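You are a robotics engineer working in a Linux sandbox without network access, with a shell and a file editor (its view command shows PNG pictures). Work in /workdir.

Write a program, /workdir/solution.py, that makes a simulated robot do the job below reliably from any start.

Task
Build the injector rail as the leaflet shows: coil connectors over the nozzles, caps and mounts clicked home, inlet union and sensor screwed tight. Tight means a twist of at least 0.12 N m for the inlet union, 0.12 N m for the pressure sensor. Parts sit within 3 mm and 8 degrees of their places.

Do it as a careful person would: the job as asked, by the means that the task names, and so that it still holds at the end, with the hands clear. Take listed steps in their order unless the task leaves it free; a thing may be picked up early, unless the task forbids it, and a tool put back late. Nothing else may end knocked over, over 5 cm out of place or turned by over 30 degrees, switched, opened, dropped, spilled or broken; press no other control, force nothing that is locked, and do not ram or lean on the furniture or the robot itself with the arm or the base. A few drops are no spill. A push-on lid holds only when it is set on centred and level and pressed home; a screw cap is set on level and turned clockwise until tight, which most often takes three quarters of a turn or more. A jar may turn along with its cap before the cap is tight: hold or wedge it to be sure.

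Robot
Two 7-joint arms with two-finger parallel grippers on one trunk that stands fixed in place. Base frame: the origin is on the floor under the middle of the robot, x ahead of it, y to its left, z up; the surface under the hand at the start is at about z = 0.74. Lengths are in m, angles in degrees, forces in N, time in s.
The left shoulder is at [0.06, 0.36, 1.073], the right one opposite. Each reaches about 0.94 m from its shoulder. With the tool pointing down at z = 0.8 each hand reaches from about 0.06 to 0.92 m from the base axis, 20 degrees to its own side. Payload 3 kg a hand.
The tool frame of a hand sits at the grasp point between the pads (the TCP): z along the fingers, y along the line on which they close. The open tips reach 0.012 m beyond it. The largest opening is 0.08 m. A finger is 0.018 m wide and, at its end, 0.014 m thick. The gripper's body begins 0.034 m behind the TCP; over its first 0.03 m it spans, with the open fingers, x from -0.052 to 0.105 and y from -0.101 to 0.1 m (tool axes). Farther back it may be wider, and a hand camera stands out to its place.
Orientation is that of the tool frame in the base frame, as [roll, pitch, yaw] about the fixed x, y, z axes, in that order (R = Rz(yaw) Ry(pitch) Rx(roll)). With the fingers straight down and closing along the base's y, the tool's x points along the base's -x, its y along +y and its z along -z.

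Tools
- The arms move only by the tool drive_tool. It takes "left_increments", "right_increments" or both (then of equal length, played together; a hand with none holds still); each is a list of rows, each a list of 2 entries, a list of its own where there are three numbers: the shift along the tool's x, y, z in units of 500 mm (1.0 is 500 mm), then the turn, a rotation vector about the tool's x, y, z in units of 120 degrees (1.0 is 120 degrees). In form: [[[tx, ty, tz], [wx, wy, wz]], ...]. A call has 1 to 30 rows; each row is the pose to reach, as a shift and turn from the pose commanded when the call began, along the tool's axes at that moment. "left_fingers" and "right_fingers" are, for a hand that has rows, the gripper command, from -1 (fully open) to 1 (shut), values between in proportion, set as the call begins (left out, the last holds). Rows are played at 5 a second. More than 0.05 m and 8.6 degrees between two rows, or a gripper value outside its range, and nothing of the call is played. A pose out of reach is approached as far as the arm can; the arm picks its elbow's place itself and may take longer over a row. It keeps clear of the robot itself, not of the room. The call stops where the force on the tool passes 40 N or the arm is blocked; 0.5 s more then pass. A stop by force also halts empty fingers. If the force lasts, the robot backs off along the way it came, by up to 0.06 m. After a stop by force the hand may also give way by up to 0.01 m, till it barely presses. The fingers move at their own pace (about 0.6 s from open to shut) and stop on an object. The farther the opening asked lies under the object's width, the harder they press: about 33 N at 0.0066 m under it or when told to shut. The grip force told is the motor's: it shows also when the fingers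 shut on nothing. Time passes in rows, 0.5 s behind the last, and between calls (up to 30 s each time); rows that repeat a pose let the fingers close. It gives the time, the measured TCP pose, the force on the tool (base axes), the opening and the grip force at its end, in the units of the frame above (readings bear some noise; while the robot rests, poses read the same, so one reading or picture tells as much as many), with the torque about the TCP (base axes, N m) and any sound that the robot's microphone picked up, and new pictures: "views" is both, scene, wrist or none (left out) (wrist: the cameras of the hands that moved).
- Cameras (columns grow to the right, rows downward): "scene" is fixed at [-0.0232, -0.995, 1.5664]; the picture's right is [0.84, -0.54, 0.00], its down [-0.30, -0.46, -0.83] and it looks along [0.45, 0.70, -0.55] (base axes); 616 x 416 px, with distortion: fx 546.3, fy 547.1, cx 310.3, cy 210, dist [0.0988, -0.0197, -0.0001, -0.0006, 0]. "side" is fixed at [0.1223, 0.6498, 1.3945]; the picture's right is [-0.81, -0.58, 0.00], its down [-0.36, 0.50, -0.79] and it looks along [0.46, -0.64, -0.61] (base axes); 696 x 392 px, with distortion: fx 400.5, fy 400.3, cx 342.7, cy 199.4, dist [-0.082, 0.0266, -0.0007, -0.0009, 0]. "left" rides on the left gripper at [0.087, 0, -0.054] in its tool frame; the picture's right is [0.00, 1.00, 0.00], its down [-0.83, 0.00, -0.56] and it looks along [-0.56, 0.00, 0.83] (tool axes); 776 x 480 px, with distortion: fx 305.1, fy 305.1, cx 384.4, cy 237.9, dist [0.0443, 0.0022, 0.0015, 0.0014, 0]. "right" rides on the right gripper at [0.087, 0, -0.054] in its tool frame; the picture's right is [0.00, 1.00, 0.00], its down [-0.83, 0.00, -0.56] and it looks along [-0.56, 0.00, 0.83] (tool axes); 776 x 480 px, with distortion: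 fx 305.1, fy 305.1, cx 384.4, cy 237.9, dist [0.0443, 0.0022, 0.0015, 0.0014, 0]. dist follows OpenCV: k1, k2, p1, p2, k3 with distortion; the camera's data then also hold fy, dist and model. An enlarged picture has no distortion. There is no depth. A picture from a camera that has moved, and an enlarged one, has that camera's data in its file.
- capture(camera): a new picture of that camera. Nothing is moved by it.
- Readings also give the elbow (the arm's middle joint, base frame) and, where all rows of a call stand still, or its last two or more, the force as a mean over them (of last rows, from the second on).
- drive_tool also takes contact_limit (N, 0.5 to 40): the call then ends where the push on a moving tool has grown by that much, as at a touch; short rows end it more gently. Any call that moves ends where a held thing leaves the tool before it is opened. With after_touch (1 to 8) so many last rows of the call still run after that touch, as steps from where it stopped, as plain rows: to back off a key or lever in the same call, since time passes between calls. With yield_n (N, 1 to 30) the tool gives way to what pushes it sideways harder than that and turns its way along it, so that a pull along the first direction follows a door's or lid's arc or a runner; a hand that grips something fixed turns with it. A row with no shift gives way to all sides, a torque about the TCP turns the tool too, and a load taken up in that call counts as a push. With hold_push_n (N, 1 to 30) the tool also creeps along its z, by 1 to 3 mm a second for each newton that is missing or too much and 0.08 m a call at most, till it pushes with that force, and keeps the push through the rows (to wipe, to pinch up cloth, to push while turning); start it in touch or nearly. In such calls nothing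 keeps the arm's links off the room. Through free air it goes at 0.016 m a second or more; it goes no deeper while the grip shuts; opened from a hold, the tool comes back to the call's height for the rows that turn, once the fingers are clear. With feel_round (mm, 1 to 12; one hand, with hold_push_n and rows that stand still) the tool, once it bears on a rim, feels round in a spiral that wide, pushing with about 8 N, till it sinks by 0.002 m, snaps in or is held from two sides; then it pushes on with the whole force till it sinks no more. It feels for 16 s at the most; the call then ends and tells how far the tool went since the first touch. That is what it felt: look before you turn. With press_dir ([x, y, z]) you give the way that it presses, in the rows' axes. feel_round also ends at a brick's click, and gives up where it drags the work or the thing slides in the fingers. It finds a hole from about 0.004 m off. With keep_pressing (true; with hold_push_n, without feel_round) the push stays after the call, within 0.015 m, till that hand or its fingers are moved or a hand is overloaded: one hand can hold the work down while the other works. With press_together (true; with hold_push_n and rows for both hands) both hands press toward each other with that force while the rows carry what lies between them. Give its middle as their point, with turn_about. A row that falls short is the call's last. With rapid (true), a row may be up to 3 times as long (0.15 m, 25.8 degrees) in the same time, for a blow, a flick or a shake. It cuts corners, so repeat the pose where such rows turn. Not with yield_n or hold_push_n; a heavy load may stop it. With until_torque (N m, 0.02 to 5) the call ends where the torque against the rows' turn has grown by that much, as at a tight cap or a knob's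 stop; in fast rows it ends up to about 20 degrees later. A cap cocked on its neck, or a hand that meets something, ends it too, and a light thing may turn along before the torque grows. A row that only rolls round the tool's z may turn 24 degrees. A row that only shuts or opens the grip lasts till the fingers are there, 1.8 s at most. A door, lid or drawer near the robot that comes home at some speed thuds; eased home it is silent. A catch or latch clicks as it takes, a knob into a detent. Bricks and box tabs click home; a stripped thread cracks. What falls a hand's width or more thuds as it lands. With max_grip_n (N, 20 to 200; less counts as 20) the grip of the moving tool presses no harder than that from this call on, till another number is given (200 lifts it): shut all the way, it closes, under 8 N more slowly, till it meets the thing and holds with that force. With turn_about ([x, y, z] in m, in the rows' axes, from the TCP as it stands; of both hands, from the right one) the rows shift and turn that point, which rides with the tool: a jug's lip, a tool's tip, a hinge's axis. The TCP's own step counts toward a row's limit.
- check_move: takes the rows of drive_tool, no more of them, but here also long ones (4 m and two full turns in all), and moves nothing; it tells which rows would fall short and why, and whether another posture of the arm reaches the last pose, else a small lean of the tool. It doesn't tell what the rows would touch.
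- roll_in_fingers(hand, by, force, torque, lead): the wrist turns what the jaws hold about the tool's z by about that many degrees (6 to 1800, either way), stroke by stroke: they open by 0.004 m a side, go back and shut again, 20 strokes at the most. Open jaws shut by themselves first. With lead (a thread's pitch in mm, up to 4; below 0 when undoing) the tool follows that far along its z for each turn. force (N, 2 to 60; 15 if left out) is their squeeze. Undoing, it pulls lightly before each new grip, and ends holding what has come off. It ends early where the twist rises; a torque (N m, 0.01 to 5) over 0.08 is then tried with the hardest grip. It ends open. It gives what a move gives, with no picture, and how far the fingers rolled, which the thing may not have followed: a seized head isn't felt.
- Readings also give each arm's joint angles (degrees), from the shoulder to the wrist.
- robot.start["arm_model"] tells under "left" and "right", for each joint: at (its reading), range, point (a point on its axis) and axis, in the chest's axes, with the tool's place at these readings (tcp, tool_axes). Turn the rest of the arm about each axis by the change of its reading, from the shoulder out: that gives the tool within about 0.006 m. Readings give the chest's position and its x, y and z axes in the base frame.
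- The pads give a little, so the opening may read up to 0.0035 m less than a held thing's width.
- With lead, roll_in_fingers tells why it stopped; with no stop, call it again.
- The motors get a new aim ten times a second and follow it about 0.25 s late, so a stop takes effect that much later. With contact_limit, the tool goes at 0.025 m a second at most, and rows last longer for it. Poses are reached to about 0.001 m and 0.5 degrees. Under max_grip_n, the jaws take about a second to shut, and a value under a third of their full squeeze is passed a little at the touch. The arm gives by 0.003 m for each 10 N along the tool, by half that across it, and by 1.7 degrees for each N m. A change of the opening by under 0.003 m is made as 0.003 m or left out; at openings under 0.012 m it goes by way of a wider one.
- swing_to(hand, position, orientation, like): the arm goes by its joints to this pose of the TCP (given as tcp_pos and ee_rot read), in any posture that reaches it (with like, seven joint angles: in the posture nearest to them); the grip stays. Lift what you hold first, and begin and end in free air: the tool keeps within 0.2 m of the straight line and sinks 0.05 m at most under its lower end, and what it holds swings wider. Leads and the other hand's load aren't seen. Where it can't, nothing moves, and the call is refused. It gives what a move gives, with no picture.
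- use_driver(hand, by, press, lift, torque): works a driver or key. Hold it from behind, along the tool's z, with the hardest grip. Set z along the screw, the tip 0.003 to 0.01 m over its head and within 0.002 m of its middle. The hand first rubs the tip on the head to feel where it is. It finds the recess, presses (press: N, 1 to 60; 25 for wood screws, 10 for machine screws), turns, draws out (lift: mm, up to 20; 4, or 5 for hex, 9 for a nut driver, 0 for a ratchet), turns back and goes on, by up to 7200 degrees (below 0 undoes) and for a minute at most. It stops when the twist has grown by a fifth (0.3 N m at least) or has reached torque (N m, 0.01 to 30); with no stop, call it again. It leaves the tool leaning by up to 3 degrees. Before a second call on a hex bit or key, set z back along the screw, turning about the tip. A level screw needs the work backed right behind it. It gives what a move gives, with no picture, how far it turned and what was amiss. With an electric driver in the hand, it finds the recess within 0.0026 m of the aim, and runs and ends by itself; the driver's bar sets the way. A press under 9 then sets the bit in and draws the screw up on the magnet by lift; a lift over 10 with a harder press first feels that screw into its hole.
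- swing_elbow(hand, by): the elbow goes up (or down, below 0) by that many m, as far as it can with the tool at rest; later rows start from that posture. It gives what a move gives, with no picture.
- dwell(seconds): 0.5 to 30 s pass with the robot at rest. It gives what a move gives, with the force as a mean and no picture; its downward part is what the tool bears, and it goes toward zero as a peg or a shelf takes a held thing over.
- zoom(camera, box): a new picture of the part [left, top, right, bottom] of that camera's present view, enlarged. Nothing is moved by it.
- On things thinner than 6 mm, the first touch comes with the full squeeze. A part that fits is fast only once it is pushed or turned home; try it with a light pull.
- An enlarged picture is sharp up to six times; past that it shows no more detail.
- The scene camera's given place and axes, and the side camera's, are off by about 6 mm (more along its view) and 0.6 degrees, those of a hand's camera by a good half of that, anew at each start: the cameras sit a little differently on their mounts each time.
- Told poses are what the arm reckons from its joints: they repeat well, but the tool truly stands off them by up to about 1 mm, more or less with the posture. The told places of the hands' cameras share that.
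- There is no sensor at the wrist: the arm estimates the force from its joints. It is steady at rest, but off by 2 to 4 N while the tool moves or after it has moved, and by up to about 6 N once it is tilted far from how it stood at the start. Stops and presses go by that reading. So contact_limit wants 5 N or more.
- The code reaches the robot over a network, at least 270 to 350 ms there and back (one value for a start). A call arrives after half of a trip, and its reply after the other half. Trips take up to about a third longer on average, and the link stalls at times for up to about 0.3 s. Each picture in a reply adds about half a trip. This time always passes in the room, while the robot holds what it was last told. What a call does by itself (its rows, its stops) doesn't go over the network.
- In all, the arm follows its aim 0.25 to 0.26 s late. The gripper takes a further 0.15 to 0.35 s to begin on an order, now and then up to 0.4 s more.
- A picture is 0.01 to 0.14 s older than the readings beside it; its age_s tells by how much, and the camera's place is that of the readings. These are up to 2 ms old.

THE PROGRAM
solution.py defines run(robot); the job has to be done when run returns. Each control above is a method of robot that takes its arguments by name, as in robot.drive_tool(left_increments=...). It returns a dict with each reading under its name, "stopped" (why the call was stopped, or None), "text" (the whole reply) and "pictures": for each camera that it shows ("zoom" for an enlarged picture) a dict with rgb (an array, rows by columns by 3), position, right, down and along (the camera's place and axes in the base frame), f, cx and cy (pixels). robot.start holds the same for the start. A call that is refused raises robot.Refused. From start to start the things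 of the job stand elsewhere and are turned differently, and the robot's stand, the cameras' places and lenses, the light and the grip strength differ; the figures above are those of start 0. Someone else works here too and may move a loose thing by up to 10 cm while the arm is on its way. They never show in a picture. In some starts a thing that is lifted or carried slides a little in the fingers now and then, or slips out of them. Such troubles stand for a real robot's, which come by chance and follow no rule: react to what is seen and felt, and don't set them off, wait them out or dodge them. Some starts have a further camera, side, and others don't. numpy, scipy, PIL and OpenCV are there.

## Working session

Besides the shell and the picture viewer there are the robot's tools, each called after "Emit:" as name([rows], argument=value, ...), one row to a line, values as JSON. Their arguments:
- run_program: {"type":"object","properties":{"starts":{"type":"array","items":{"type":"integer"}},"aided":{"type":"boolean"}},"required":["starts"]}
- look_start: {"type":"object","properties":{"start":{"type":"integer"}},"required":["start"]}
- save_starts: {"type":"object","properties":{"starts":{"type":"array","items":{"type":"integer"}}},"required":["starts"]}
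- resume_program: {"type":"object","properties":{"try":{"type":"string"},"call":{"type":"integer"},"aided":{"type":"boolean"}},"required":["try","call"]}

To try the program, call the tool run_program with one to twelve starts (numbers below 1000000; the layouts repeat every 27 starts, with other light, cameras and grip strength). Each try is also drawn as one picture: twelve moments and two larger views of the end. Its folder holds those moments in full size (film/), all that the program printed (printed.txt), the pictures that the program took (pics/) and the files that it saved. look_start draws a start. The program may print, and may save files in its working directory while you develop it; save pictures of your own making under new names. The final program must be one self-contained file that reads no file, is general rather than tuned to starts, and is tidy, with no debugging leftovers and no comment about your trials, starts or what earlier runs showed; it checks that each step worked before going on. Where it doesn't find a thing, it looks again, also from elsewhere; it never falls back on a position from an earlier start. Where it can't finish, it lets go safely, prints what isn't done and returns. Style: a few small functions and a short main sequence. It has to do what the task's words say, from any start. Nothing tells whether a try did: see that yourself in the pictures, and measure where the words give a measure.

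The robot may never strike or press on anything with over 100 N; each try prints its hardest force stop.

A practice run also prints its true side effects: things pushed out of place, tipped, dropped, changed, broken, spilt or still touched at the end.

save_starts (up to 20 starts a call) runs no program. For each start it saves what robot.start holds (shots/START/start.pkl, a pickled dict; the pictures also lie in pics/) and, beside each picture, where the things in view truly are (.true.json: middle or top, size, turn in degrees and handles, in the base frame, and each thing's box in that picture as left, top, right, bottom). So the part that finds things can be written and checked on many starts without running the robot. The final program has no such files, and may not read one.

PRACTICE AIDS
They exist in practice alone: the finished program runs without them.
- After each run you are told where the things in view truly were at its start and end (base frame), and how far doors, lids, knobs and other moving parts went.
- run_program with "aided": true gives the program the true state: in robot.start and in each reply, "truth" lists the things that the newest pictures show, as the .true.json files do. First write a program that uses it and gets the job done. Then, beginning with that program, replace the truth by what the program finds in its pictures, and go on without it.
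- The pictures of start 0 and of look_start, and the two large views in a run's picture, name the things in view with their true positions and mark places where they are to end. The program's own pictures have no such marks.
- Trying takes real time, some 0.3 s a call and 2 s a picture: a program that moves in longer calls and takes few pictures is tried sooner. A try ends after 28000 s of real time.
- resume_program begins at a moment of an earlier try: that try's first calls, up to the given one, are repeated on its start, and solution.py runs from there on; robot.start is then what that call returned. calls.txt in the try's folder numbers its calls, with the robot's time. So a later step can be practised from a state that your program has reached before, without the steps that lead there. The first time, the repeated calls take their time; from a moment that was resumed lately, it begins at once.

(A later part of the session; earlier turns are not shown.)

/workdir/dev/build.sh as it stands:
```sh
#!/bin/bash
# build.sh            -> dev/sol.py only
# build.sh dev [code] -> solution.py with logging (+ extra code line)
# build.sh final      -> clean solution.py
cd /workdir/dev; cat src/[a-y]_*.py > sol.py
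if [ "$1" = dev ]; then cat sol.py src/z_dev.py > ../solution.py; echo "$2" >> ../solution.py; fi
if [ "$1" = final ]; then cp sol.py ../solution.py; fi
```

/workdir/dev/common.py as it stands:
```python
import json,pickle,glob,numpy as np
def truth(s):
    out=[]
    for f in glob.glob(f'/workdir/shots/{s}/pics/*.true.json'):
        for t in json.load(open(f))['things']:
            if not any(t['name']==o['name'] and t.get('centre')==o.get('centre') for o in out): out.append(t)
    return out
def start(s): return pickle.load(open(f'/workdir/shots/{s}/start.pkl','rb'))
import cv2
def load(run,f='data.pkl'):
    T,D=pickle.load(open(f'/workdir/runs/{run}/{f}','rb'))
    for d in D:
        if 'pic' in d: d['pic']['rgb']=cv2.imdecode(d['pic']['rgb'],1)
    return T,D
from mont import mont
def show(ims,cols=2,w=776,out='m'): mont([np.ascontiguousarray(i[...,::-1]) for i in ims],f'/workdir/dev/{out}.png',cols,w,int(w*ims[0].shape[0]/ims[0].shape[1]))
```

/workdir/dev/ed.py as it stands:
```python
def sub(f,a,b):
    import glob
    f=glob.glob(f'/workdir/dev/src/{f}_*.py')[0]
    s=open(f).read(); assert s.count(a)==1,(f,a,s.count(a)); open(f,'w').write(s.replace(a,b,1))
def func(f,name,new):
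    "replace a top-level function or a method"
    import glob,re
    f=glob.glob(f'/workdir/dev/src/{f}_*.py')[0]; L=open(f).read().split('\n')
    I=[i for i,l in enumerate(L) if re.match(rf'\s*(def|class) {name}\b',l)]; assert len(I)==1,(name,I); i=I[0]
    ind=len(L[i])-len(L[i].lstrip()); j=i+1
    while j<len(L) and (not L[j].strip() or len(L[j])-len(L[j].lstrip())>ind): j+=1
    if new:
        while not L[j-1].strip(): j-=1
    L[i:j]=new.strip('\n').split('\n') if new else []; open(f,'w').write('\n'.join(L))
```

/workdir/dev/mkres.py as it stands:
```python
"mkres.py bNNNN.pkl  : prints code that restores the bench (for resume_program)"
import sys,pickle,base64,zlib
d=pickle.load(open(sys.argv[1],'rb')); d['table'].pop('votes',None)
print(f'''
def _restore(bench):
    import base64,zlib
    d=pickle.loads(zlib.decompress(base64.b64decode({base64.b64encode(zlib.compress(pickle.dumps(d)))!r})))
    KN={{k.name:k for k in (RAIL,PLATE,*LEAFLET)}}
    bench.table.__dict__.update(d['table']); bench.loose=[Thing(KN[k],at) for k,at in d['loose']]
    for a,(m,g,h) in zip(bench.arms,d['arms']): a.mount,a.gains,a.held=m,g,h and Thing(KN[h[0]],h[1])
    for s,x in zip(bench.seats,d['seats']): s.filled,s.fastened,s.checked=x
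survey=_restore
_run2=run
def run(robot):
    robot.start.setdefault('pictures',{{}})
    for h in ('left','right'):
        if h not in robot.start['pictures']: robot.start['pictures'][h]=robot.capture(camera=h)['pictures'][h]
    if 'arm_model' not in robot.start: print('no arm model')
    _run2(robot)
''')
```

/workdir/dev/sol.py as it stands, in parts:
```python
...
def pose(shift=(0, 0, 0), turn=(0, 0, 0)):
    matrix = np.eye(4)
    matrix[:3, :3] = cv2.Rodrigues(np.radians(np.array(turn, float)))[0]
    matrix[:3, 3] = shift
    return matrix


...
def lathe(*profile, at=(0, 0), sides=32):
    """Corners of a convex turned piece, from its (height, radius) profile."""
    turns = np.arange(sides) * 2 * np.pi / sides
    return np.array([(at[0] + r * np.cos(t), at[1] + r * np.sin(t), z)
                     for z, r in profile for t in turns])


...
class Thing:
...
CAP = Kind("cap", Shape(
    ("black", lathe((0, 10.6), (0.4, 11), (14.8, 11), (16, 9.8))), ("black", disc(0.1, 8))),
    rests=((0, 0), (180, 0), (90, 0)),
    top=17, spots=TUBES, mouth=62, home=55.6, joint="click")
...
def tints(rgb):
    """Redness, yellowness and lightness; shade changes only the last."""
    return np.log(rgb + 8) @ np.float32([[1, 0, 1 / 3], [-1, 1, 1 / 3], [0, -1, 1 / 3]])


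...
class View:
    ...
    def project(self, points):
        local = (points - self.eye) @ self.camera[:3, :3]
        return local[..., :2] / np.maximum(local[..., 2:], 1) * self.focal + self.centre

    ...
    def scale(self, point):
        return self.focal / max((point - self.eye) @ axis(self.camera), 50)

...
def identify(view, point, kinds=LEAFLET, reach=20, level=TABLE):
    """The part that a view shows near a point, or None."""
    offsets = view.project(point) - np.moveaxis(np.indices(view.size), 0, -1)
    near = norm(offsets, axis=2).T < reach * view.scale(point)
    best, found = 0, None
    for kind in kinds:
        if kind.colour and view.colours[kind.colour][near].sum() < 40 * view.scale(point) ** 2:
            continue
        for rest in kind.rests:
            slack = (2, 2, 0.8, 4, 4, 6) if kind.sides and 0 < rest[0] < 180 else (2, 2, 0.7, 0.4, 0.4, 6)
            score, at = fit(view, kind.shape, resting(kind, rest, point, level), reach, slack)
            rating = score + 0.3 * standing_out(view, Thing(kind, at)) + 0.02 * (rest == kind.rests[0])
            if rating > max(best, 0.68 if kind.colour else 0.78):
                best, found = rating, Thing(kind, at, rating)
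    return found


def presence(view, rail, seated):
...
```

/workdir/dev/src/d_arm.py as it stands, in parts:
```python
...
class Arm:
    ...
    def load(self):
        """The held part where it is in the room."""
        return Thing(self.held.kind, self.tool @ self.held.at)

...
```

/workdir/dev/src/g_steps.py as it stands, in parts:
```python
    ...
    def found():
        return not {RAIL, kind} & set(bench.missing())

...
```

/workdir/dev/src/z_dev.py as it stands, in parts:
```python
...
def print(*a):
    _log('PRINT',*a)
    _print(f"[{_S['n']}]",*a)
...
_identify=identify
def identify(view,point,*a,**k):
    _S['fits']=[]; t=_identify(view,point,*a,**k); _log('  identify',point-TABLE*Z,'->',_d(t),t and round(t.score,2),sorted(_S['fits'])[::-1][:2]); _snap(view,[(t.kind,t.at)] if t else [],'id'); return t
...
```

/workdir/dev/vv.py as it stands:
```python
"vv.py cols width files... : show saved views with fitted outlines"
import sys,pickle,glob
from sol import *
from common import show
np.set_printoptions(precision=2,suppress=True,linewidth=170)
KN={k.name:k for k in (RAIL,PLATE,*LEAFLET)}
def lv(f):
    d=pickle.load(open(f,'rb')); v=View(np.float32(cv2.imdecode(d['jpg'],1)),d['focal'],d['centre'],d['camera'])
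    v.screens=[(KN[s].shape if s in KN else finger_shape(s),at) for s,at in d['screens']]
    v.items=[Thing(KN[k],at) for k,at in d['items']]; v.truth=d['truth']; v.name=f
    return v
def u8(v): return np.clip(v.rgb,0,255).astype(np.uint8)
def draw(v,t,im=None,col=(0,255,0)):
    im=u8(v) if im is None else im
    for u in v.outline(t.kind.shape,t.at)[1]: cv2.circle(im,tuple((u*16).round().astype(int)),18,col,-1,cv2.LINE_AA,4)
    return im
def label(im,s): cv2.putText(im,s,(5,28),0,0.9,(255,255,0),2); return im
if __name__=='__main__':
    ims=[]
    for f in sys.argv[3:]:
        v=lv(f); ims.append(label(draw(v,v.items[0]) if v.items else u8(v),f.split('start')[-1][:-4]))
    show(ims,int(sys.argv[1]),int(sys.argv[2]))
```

```bash
cd /workdir/dev; ./lg 026_start323 470 540 | head -70; ls ../runs/026_start323/v04[7-9]* ../runs/026_start323/v05[0-3]*
```

```text
[471 1207s] identify [690. 526.5 8.3] -> cap@[690. 526.4 8.1] t0 h-0 0.96 [(0.7, 'cap'), (0.58, 'cap')]
[474 1217s] < drive_tool left [690.3 526.1 17.4] F [1.4, -2.1, 0.3] op 20.9 40.6 []
[475 1219s] INSERT left cap(17, -11.5)
[476 1221s] < swing_to left [557.6 59. 134.8] F [-1.6, -3.0, -0.9] op 0.0 32.1 ['heard: thud', 'stopped (left hand): the held thing left the tool; the commanded pose is now the measured one']
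[476 1221s] PRINT Setback: the cap slipped out of the left hand.
[476 1221s] LOOK_ROUND cap
[476 1221s] SCAN left [557.6 59. 134.8] y2 p0
[478 1221s] identify [554.5 97.1 12. ] -> cap@[559.2 98.9 8.5] t0 h-1 0.84 [(0.58, 'cap'), (0.57, 'cap')]
[479 1221s] identify [649.9 -78.8 12. ] -> None None [(0.41, 'rubber mount'), (0.39, 'plunger')]
[480 1221s] identify [623.7 -80.7 12. ] -> None None [(0.5, 'plunger'), (0.5, 'plunger')]
[481 1221s] identify [571.3 -78.8 12. ] -> None None [(0.59, 'plunger'), (0.47, 'plunger')]
[482 1221s] identify [590.1 -80.7 12. ] -> None None [(0.44, 'plunger'), (0.43, 'plunger')]
[482 1221s] missing [] large ['parts plate@[ 624.8 -183.5 7.5] t0 h90', 'rail@[558.4 30. 31.7] t0 h-177'] table 318 -488 708 [862 858 860 862 866 998 882 862 840 818 812 998]
[482 1221s] PICK cap@[546.4 128.1 8.2] t0 h-2 left [546.4 128.1 17.2] y-62 p0 31.96
[484 1235s] identify [546.4 128.1 8.2] -> cap@[545.6 126.9 8.2] t0 h-1 0.82 [(0.62, 'cap'), (0.47, 'cap')]
[487 1245s] < drive_tool left [546. 126.6 17.3] F [-0.3, -2.1, -0.9] op 20.6 40.9 []
[488 1248s] INSERT left cap(17, -11.5)
[490 1250s] fit check_grip 0.76 [ 1. 0.1 -0.1] [-0.1 0.4 -0. ]
[491 1250s] fit sight_rail 0.63 [0.6 0.2 0. ] [ 0. -0.1 -0.3]
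[493 1256s] fit check_grip 0.77 [ 0.1 0. -0.1] [-0. 0. 0.]
[494 1256s] fit sight_rail 0.67 [-0.7 -0.2 0.7] [-0.1 -0.2 0.2]
[496 1262s] < drive_tool left [542.1 40.1 78.6] F [-0.1, -2.8, 0.3] op 20.6 41.1 ['stopped in row 7 (left hand): touch']
[496 1262s] depth 0.9 xy [ 16.7 -11.7]
[497 1264s] < drive_tool left [541.7 40.5 72.6] F [-0.9, -2.9, 1.8] op 20.6 41.7 ['the left tool went since the first touch: [-0.0006, 0.0004, -0.0059]', 'heard: snap', 'stopped in row 3 (left hand): it sank and bears again, or is
[497 1264s] depth 6.9 xy [ 17. -12.]
[497 1264s] FASTEN left cap(17, -11.5)
[497 1264s] depth 6.9 xy [ 17. -12.]
[498 1268s] < drive_tool left [541.8 40.5 72.5] F [-1.5, -2.3, 2.1] op 20.6 41.2 ['stopped in row 14 (left hand): touch']
[500 1271s] INSPECT cap(17, -11.5)
[503 1277s] fit sight_rail 0.67 [-0.5 0.5 0.5] [-0.1 0. -0.2]
[504 1277s] presence cap 0.52
[504 1277s] PICK cap@[559.2 98.9 8.5] t0 h-1 right [559.2 98.9 17.5] y89 p-12 32.01
[506 1284s] identify [559.2 98.9 8.5] -> cap@[560.3 101.3 8.4] t0 h-0 0.89 [(0.64, 'cap'), (0.62, 'cap')]
[509 1294s] < drive_tool right [559.9 101.3 17.5] F [0.6, 2.0, -0.4] op 20.4 41.2 []
[510 1296s] INSERT right cap(51, -11.5)
[512 1299s] fit check_grip 0.67 [ 1.1 -0. -0.8] [-0.2 0.5 -0.1]
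[514 1302s] fit sight_rail 0.69 [ 0.7 -0.4 0.2] [ 0.1 -0.1 0.3]
[516 1307s] fit check_grip 0.67 [ 0.2 0.1 -0.2] [0. 0.1 0. ]
[517 1307s] fit sight_rail 0.66 [-0. 0.1 -0.4] [-0. -0.1 0. ]
[519 1312s] < drive_tool right [508.5 39.6 84.6] F [0.5, 0.6, 0.7] op 20.4 41.0 ['stopped in row 4 (right hand): touch']
[519 1312s] depth -7.1 xy [ 50.4 -12.3]
[520 1329s] < drive_tool right [508.5 40. 84.3] F [0.6, 0.7, 8.0] op 20.4 41.0 ['the right tool went since the first touch: [0.0001, 0.0004, 0.0]']
[520 1329s] depth -6.8 xy [ 50.3 -12.6]
[520 1329s] PRINT Setback: the cap did not go into its seat.
[520 1329s] LOOK_ROUND cap
[521 1331s] SCAN right [508.1 40. 131.4] y-12 p-11
[523 1331s] identify [586.3 -77.3 12. ] -> None None [(0.54, 'plunger'), (0.44, 'plunger')]
[524 1331s] identify [567.6 -77.3 12. ] -> None None [(0.6, 'plunger'), (0.55, 'plunger')]
[524 1331s] missing [] large ['parts plate@[ 624.8 -183.5 7.5] t0 h90', 'rail@[558.6 30.2 30.6] t0 h-177'] table 318 -488 708 [862 858 860 862 866 998 882 862 840 818 812 998]
[524 1331s] INSERT right cap(51, -11.5)
[526 1335s] fit check_grip 0.70 [ 0.2 -0. -0.1] [-0.1 0.4 -0. ]
[527 1335s] fit sight_rail 0.68 [-0.4 1.2 -0. ] [ 0.1 -0. 0.3]
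[529 1342s] fit check_grip 0.66 [ 0. -0. -0.] [-0.1 0.1 -0. ]
[530 1342s] fit sight_rail 0.68 [ 0. -0.8 0.1] [ 0.1 0.1 -0.3]
[532 1347s] < drive_tool right [508. 40.5 84.5] F [0.9, -0.2, 1.1] op 20.3 40.7 ['stopped in row 5 (right hand): touch']
[532 1347s] depth -6.6 xy [ 50.7 -12.6]
[533 1364s] < drive_tool right [508.2 40.6 84.3] F [-0.4, 1.2, 7.1] op 20.3 40.9 ['the right tool went since the first touch: [0.0002, -0.0003, 0.0]']
[533 1364s] depth -6.4 xy [ 50.5 -12.7]
[533 1364s] PRINT Setback: the cap did not go into its seat.
[533 1364s] LOOK_ROUND cap
[534 1366s] SCAN right [507.5 39.9 131.4] y3 p-11
[536 1366s] identify [640.6 -80.3 12. ] -> None None [(0.62, 'plunger'), (0.43, 'plunger')]
[537 1366s] identify [571.1 -80.3 12. ] -> None None [(0.52, 'plunger'), (0.44, 'plunger')]
[538 1366s] identify [589.9 -82.2 12. ] -> None None [(0.59, 'plunger'), (0.46, 'plunger')]
[539 1366s] identify [621.8 -82.2 12. ] -> None None [(0.59, 'plunger'), (0.42, 'plunger')]
[539 1366s] missing [] large ['parts plate@[ 624.8 -183.5 7.5] t0 h90', 'rail@[558.3 30.7 31.1] t0 h-177'] table 318 -488 708 [862 858 860 862 866 998 882 862 840 818 812 998]
[539 1366s] INSERT right cap(51, -11.5)
../runs/026_start323/v0471_id.pkl
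../runs/026_start323/v0477_scan.pkl
../runs/026_start323/v0478_id.pkl
../runs/026_start323/v0479_id.pkl
../runs/026_start323/v0480_id.pkl
../runs/026_start323/v0481_id.pkl
../runs/026_start323/v0482_id.pkl
../runs/026_start323/v0484_id.pkl
../runs/026_start323/v0490_check_grip.pkl
../runs/026_start323/v0491_sight_rail.pkl
../runs/026_start323/v0493_check_grip.pkl
../runs/026_start323/v0494_sight_rail.pkl
../runs/026_start323/v0503_sight_rail.pkl
../runs/026_start323/v0504_presence.pkl
../runs/026_start323/v0506_id.pkl
../runs/026_start323/v0512_check_grip.pkl
../runs/026_start323/v0514_sight_rail.pkl
../runs/026_start323/v0516_check_grip.pkl
../runs/026_start323/v0517_sight_rail.pkl
../runs/026_start323/v0522_scan.pkl
../runs/026_start323/v0523_id.pkl
../runs/026_start323/v0524_id.pkl
../runs/026_start323/v0526_check_grip.pkl
../runs/026_start323/v0527_sight_rail.pkl
../runs/026_start323/v0529_check_grip.pkl
../runs/026_start323/v0530_sight_rail.pkl
../runs/026_start323/v0535_scan.pkl
../runs/026_start323/v0536_id.pkl
../runs/026_start323/v0537_id.pkl
../runs/026_start323/v0538_id.pkl
../runs/026_start323/v0539_id.pkl
```

```bash
cd /workdir/dev; cat > raw.py <<'E'
"raw.py cols width gamma files...: saved views without overlay"
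from vv import *
g=float(sys.argv[3])
show([label((255*(np.clip(lv(f).rgb,0,255)/255)**g).astype(np.uint8),f.split('start')[-1][:-4]) for f in sys.argv[4:]],int(sys.argv[1]),int(sys.argv[2]))
E
R=../runs/026_start323; python raw.py 3 600 0.6 $R/v0478_id.pkl $R/v0484_id.pkl $R/v0506_id.pkl $R/v0493_check_grip.pkl $R/v0516_check_grip.pkl $R/v0517_sight_rail.pkl
```

```text
(no output)
```

View /workdir/dev/m.png

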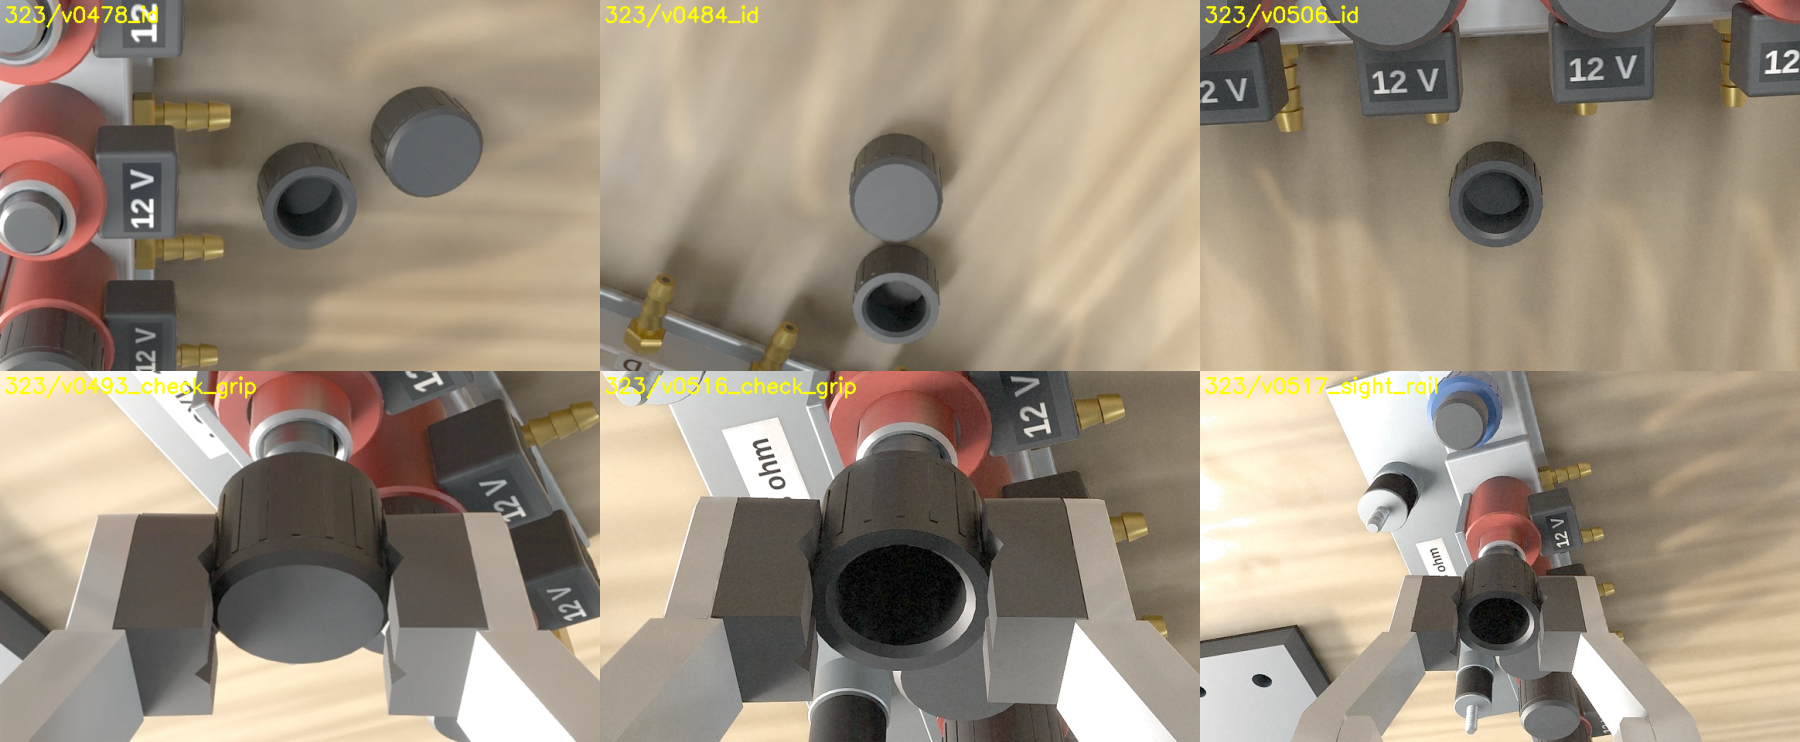

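```bash
cd /workdir/dev; ./build.sh; cat > hol.py <<'E'
from vv import *
def hollow(view,t):
    top=t.middle+8*Z
    L=tints(cv2.GaussianBlur(view.rgb,(0,0),1.5))[...,2]
    out=[]
    rings=[]
    for r in (9.3,6.5,4):
        c,rw=view.project(top+lathe((0,r))).round().astype(int).clip(0,view.size-1).T
        rings.append(L[rw,c])
    return np.median(abs(rings[0]-rings[1])),np.median(rings[0]-rings[1]),np.mean(rings[0]-rings[1])
res=[]
for f in sorted(glob.glob('../runs/02[1-6]_*/v*_id.pkl')):
    d=pickle.load(open(f,'rb'))
    if d['items'] and d['items'][0][0]=='cap':
        v=lv(f); t=v.items[0]
        if not t.lies: res.append((*np.round(hollow(v,t),2),round(t.tilt),round(v.scale(t.middle),1),f))
        else: print('lies',f)
res.sort(key=lambda r:-r[1]); print(len(res))
for r in res[:25]: print(*r)
print([r for r in res if r[3]>90])
E
OMP_NUM_THREADS=1 python hol.py
```

```text
lies ../runs/026_start315/v0036_id.pkl
lies ../runs/026_start316/v0400_id.pkl
190
0.73 0.73 0.79 0 5.3 ../runs/026_start323/v0506_id.pkl
0.66 0.66 0.8 0 5.2 ../runs/026_start323/v0478_id.pkl
0.1 0.1 0.1 0 4.3 ../runs/021_start9/v0012_id.pkl
0.08 0.08 0.09 0 4.6 ../runs/026_start320/v0038_id.pkl
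0.08 0.07 0.07 0 4.2 ../runs/026_start316/v0026_id.pkl
0.06 0.06 0.08 0 4.4 ../runs/021_start10/v0011_id.pkl
0.07 0.06 0.08 0 4.3 ../runs/021_start14/v0012_id.pkl
0.06 0.06 0.07 0 4.2 ../runs/026_start319/v0014_id.pkl
0.06 0.05 0.06 0 4.6 ../runs/021_start10/v0012_id.pkl
0.06 0.05 0.07 0 4.6 ../runs/021_start14/v0036_id.pkl
0.05 0.05 0.06 0 4.9 ../runs/021_start9/v0009_id.pkl
0.05 0.05 0.06 0 4.3 ../runs/026_start14/v0013_id.pkl
0.05 0.05 0.06 0 4.4 ../runs/026_start314/v0010_id.pkl
0.06 0.04 0.06 0 4.3 ../runs/021_start11/v0012_id.pkl
0.05 0.04 0.06 0 4.6 ../runs/026_start14/v0027_id.pkl
0.06 0.04 0.04 0 4.4 ../runs/026_start322/v0011_id.pkl
0.06 0.04 0.05 0 4.5 ../runs/026_start323/v0010_id.pkl
0.04 0.03 0.03 0 5.1 ../runs/021_start1/v0010_id.pkl
0.03 0.03 0.03 0 4.9 ../runs/021_start12/v0019_id.pkl
0.03 0.03 0.05 0 4.2 ../runs/021_start211/v0014_id.pkl
0.04 0.03 0.02 0 5.3 ../runs/026_start319/v0013_id.pkl
0.04 0.03 0.03 0 5.3 ../runs/026_start321/v0033_id.pkl
0.02 0.02 0.02 0 5.2 ../runs/021_start1/v0018_id.pkl
0.04 0.02 0.04 0 4.8 ../runs/021_start11/v0010_id.pkl
0.05 0.02 0.06 0 5.0 ../runs/021_start9/v0028_id.pkl
[]
```

```bash
cd /workdir/dev; python vv.py 2 700 ../runs/026_start315/v0036_id.pkl ../runs/026_start316/v0400_id.pkl; ./lg 026_start315 33 38; ./lg 026_start316 392 452 'sight_rail|depth|check_grip'
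```

```text
[34 80s] identify [645.8 93.9 12. ] -> None None [(0.41, 'rubber mount'), (0.41, 'plunger')]
[35 80s] identify [670.7 222.2 12. ] -> None None [(0.43, 'cap'), (0.42, 'plunger')]
[36 80s] identify [755. 116.8 12. ] -> cap@[757.7 93. 11.1] t90 h-135 0.84 [(0.59, 'cap'), (0.53, 'rubber mount')]
[37 80s] identify [571.2 122.6 12. ] -> None None [(0.66, 'coil'), (0.52, 'coil')]
[38 80s] identify [703.3 285.3 12. ] -> rubber mount@[705.1 268.3 18.3] t0 h-1 0.78 [(0.72, 'cap'), (0.71, 'cap')]
[38 80s] missing ['rubber mount', 'inlet union', 'plunger'] large ['parts plate@[ 624.7 -281.3 7.2] t0 h90', 'rail@[677.9 -61.5 31. ] t0 h-173'] table 316 -396 606 [860 860 866 998 998 814 826 830 832 898]
[393 994s] SCAN right [570.5 -5.6 230.2] y0 p0
[395 994s] identify [ 608.5 -128.8 12. ] -> None None [(0.46, 'plunger'), (0.4, 'plunger')]
[396 994s] identify [ 589.3 -132.6 12. ] -> None None [(0.46, 'plunger'), (0.4, 'plunger')]
[397 994s] identify [ 529.9 -134.5 12. ] -> None None [(0.46, 'plunger'), (0.42, 'plunger')]
[398 994s] identify [ 549.1 -134.5 12. ] -> None None [(0.46, 'plunger'), (0.41, 'plunger')]
[399 994s] identify [ 570.2 -134.5 12. ] -> None None [(0.42, 'plunger'), (0.41, 'plunger')]
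[400 994s] identify [748.4 -17.6 12. ] -> cap@[759.9 -33.4 10.9] t90 h-96 0.96 [(0.71, 'cap'), (0.7, 'cap')]
[400 994s] missing ['coil'] large ['parts plate@[ 574.5 -235.9 8.2] t0 h90', 'rail@[480.7 82.5 30.9] t0 h60'] table 314 -536 658 [814 808 808 810 816 998 998 772 760 750 746 998]
[402 1008s] SCAN left [570.2 183.8 229.6] y-0 p-0
[404 1008s] identify [683.3 444.6 12. ] -> coil@[678.9 436.8 12. ] t91 h60 0.72 [(0.55, 'coil'), (0.55, 'coil')]
[405 1008s] identify [698.6 471.4 12. ] -> None None [(0.58, 'cap'), (0.52, 'plunger')]
[406 1008s] identify [ 606.7 -122.5 12. ] -> None None [(0.51, 'plunger'), (0.42, 'cap')]
[407 1008s] identify [ 587.5 -124.4 12. ] -> None None [(0.58, 'plunger'), (0.39, 'plunger')]
[408 1008s] identify [813.6 101.6 12. ] -> None None [(0.5, 'plunger'), (0.21, 'cap')]
[409 1008s] identify [570.3 224.2 12. ] -> None None [(0.61, 'coil'), (0.54, 'coil')]
[410 1008s] identify [794.4 103.6 12. ] -> None None [(0.49, 'plunger'), (0.43, 'rubber mount')]
[411 1008s] identify [832.8 97.8 12. ] -> None None [(0.49, 'plunger'), (0.43, 'rubber mount')]
[412 1008s] identify [ 549.2 -124.4 12. ] -> None None [(0.52, 'cap'), (0.41, 'plunger')]
[412 1008s] missing ['cap'] large ['parts plate@[ 574.5 -235.9 8.2] t0 h90', 'rail@[480.7 82.5 30.9] t0 h60'] table 314 -536 658 [814 808 808 810 816 998 998 772 760 750 746 998]
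[412 1008s] PICK coil@[563.3 199.9 12.1] t92 h-171 left [564.5 204.8 16.5] y-94 p25 50.70
[414 1029s] identify [563.3 199.9 12.1] -> coil@[565.2 204.7 11.6] t90 h179 0.75 [(0.6, 'coil'), (0.54, 'coil')]
[414 1029s] PICK coil@[565.2 204.7 11.6] t90 h179 left [566.4 209.7 16.5] y-93 p25 50.34
[415 1029s] identify [565.2 204.7 11.6] -> coil@[565.2 204.7 11.4] t90 h178 0.74 [(0.59, 'coil'), (0.51, 'coil')]
[418 1046s] < drive_tool left [566.4 209.7 16.9] F [0.1, 0.6, -0.9] op 41.2 22.8 []
[419 1048s] SET_DOWN left
[419 1048s] BARE_PLACE left
[424 1065s] PICK coil@[526.6 -60.6 16. ] t19 h-171 left [526.5 -59.6 28. ] y9 p0 49.29
[427 1069s] identify [526.6 -60.6 16. ] -> coil@[532.6 -59.3 13.7] t0 h-179 0.88 [(0.63, 'coil'), (0.59, 'coil')]
[427 1069s] PICK coil@[532.6 -59.3 13.7] t0 h-179 left [532.6 -58.7 25.7] y1 p0 48.74
[429 1072s] identify [532.6 -59.3 13.7] -> coil@[532.1 -58.9 13.7] t0 h-179 0.92 [(0.67, 'coil'), (0.6, 'coil')]
[432 1084s] < drive_tool left [532.5 -57.8 25.2] F [0.2, -0.9, 0.2] op 39.8 22.8 []
[433 1086s] INSERT left coil(17, -11.5)
[441 1106s] FASTEN left coil(17, -11.5)
[443 1111s] INSPECT coil(17, -11.5)
[445 1111s] presence coil 0.49
[445 1111s] fit inspect 0.54 [-0.2 0.7 0.8] [-0.1 -0.1 -0.3]
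[445 1111s] PICK coil@[678.9 436.8 12. ] t91 h60 left [674.7 439.7 14. ] y-24 p0 50.09
[447 1118s] identify [678.9 436.8 12. ] -> coil@[678. 437.5 12.3] t91 h56 0.77 [(0.56, 'coil'), (0.5, 'coil')]
[449 1127s] < drive_tool left [675.4 440.6 28.3] F [0.0, 0.3, 2.2] op 48.8 0.1 ['stopped in row 4 (left hand): touch']
[449 1127s] PRINT Setback: the left hand met something beside the coil: stopped in row 4 (left hand): the force on the tool changed by as much as was asked; the commanded pose now lies on the row's line, as far along as the tool g
[449 1127s] LOOK_ROUND coil
[450 1130s] SCAN left [675.2 440.3 134.1] y-25 p0
[452 1130s] identify [682.3 466.7 12. ] -> cap@[696.8 465.2 8.2] t0 h-0 0.91 [(0.71, 'cap'), (0.59, 'cap')]
```

View /workdir/dev/m.png

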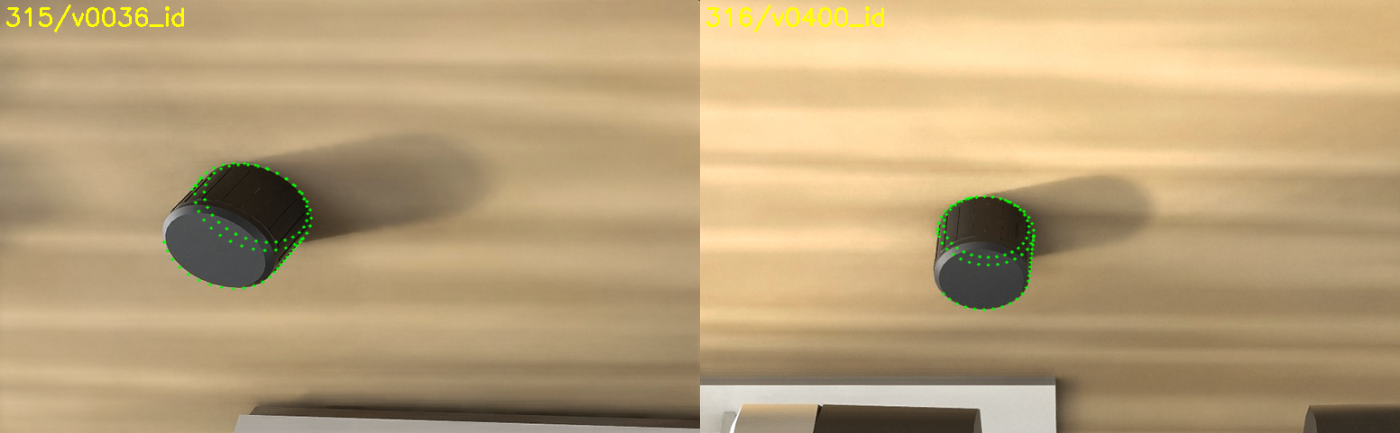

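```bash
cd /workdir/dev; python - <<'E'
from ed import *
sub('e','''def identify(view''','''def right_way_up(view, cap):
    """A standing cap's pose. Upside down, it shows a dark hollow inside a lighter rim."""
    columns, rows = view.project(cap.middle + lathe((8, 9.3), (8, 6.5))).astype(int).clip(0, view.size - 1).T
    rim, inside = tints(view.rgb[rows, columns])[:, 2].reshape(2, -1)
    return pose(cap.middle, 180 * X * (np.median(rim - inside) > 0.3)) @ pose(-CAP.shape.middle)


def identify(view''')
sub('e','''                best, found = rating, Thing(kind, at, rating)
''','''                best, found = rating, Thing(kind, at, rating)
    if found and found.kind is CAP and not found.lies:
        found.at = right_way_up(view, found)
''')
E
grep -c REFUSED ../runs/026_start323/log.txt; grep -n -E '^ *(50[2-6])\b' ../runs/026_start323/calls.txt | cut -c1-150; ./build.sh dev "$(python mkres.py ../runs/026_start323/b0504.pkl)"
```

```text
2
502:502 1279.0 s zoom
503:503 1283.8 s swing_to
504:504 1284.1 s zoom
505:505 1290.2 s drive_tool
506:506 1292.6 s drive_tool
```

Emit:
resume_program(try="026_start323", call=502)

```text
start 323: the program ran to its end; ended at 1361 s after 78 calls; force stops 0; side effects: none; picture: runs/029_start323/film.png
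truly, at the start (base frame, m): rail body middle [0.562, 0.027, 0.771], turned -179.0 degrees; plunger middle [0.697, 0.188, 0.757], turned -30.0 degrees; injector coil middle [0.564, 0.365, 0.754], turned -80.0 degrees; plunger middle [0.698, 0.231, 0.757], turned 8.0 degrees; injector coil middle [0.629, 0.342, 0.754], turned 5.0 degrees; plunger middle [0.668, 0.124, 0.757], turned -144.0 degrees; injector coil middle [0.74, 0.411, 0.754], turned 28.0 degrees; plunger middle [0.608, -0.346, 0.757], turned 18.0 degrees; injector coil middle [0.597, 0.244, 0.754], turned -46.0 degrees; rubber mount middle [0.484, -0.08, 0.75], turned -176.0 degrees; rubber mount middle [0.539, -0.089, 0.75], turned -62.0 degrees; inlet union middle [0.794, 0.042, 0.749], turned -103.0 degrees; pressure sensor middle [0.766, -0.068, 0.751], turned 67.0 degrees; coil cap middle [0.659, 0.198, 0.748], turned 44.0 degrees; coil cap middle [0.546, 0.127, 0.748], turned -98.0 degrees; coil cap middle [0.6, 0.463, 0.748], turned -153.0 degrees
truly, at the end (base frame, m): rail body middle [0.559, 0.031, 0.771], turned -180.0 degrees; plunger middle [0.576, 0.043, 0.79], turned -29.0 degrees; injector coil middle [0.577, 0.049, 0.781], turned -179.0 degrees; plunger middle [0.651, 0.017, 0.748], turned -94.0 degrees; injector coil middle [0.611, 0.048, 0.781], turned 180.0 degrees; plunger middle [0.542, 0.043, 0.79], turned -127.0 degrees; injector coil middle [0.717, 0.094, 0.754], turned 63.0 degrees; plunger middle [0.508, 0.042, 0.79], turned 32.0 degrees; injector coil middle [0.542, 0.048, 0.781], turned -180.0 degrees; rubber mount middle [0.621, -0.005, 0.763], turned -162.0 degrees; rubber mount middle [0.497, -0.005, 0.763], turned -106.0 degrees; inlet union middle [0.442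, -0.069, 0.749], turned -137.0 degrees; pressure sensor middle [0.463, 0.042, 0.781], turned -1.0 degrees; coil cap middle [0.576, 0.042, 0.803], turned 42.0 degrees; coil cap middle [0.542, 0.042, 0.803], turned -64.0 degrees; coil cap middle [0.61, 0.042, 0.803], turned -149.0 degrees
[13] Setback: the seat of the plunger is out of reach.
[13] Setback: the seat of the plunger is out of reach.
[13] Setback: the seat of the plunger is out of reach.
[28] Setback: the coil is not in its seat.
[39] Setback: the cap is not where it was.
[75] The rail is built.
[76] END real 1163 cpu 39
```

```bash
cd /workdir/dev; ./lg 029_start323 36 80 'sight_rail|None None' | head -60
```

```text
[37 1265s] presence cap 0.42
[37 1265s] PICK cap@[559.2 98.9 8.5] t0 h-1 left [559.2 98.9 17.5] y-91 p12 32.01
[39 1272s] PRINT Setback: the cap is not where it was.
[39 1272s] LOOK_ROUND cap
[39 1272s] SCAN left [559.4 99. 134.8] y-91 p12
[41 1272s] identify [727.3 86. 12. ] -> coil@[717.7 93.1 14.1] t180 h63 0.79 [(0.57, 'coil'), (0.54, 'cap')]
[42 1272s] identify [461.6 132.5 12. ] -> cap@[455.6 131.7 11.5] t90 h162 0.89 [(0.67, 'cap'), (0.45, 'plunger')]
[42 1272s] missing [] large ['parts plate@[ 624.8 -183.5 7.5] t0 h90', 'rail@[558.4 29.6 31.9] t0 h-180'] table 318 -488 708 [862 858 860 862 866 998 882 862 840 818 812 998]
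[42 1272s] PICK cap@[455.6 131.7 11.5] t90 h162 left [457.2 136.5 17.7] y-108 p25 32.00
[44 1281s] identify [455.6 131.7 11.5] -> cap@[455.2 131.9 11.4] t90 h162 0.92 [(0.69, 'cap'), (0.47, 'cap')]
[47 1291s] < drive_tool left [456.9 136.7 18.3] F [-1.2, 0.3, -0.1] op 21.0 40.8 []
[48 1293s] SET_DOWN left
[48 1293s] BARE_PLACE left
[53 1310s] PICK cap@[ 486.6 -103. 10.9] t19 h-45 right [ 486.7 -103.2 19.9] y15 p0 33.34
[56 1317s] identify [ 486.6 -103. 10.9] -> cap@[ 485.1 -102.5 8.2] t0 h0 1.0 [(0.74, 'cap'), (0.62, 'cap')]
[56 1317s] PICK cap@[ 485.1 -102.5 8.2] t0 h0 right [ 485.1 -102.5 17.2] y15 p0 31.95
[57 1317s] identify [ 485.1 -102.5 8.2] -> cap@[ 485. -102.3 8.2] t0 h0 1.01 [(0.75, 'cap'), (0.63, 'cap')]
[60 1328s] < drive_tool right [ 484.9 -102.2 17.8] F [0.9, 1.4, 1.2] op 20.8 41.3 []
[61 1330s] INSERT right cap(51, -11.5)
[63 1333s] fit check_grip 0.71 [ 0.4 0.1 -0. ] [ 0.1 0.4 -0.1]
[66 1338s] fit check_grip 0.69 [ 0.1 -0. 0. ] [ 0. 0.4 -0. ]
[69 1345s] depth 5.5 xy [ 51.6 -11.4]
[69 1345s] FASTEN right cap(51, -11.5)
[69 1345s] depth 5.5 xy [ 51.6 -11.4]
[70 1349s] < drive_tool right [508.2 42. 70.6] F [-9.0, -7.4, 30.8] op 20.6 41.8 ['heard: snap']
[73 1355s] INSPECT cap(51, -11.5)
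[75 1355s] presence cap 0.35
[75 1355s] PRINT The rail is built.
[76 1360s] PRINT END real 1163 cpu 39
```

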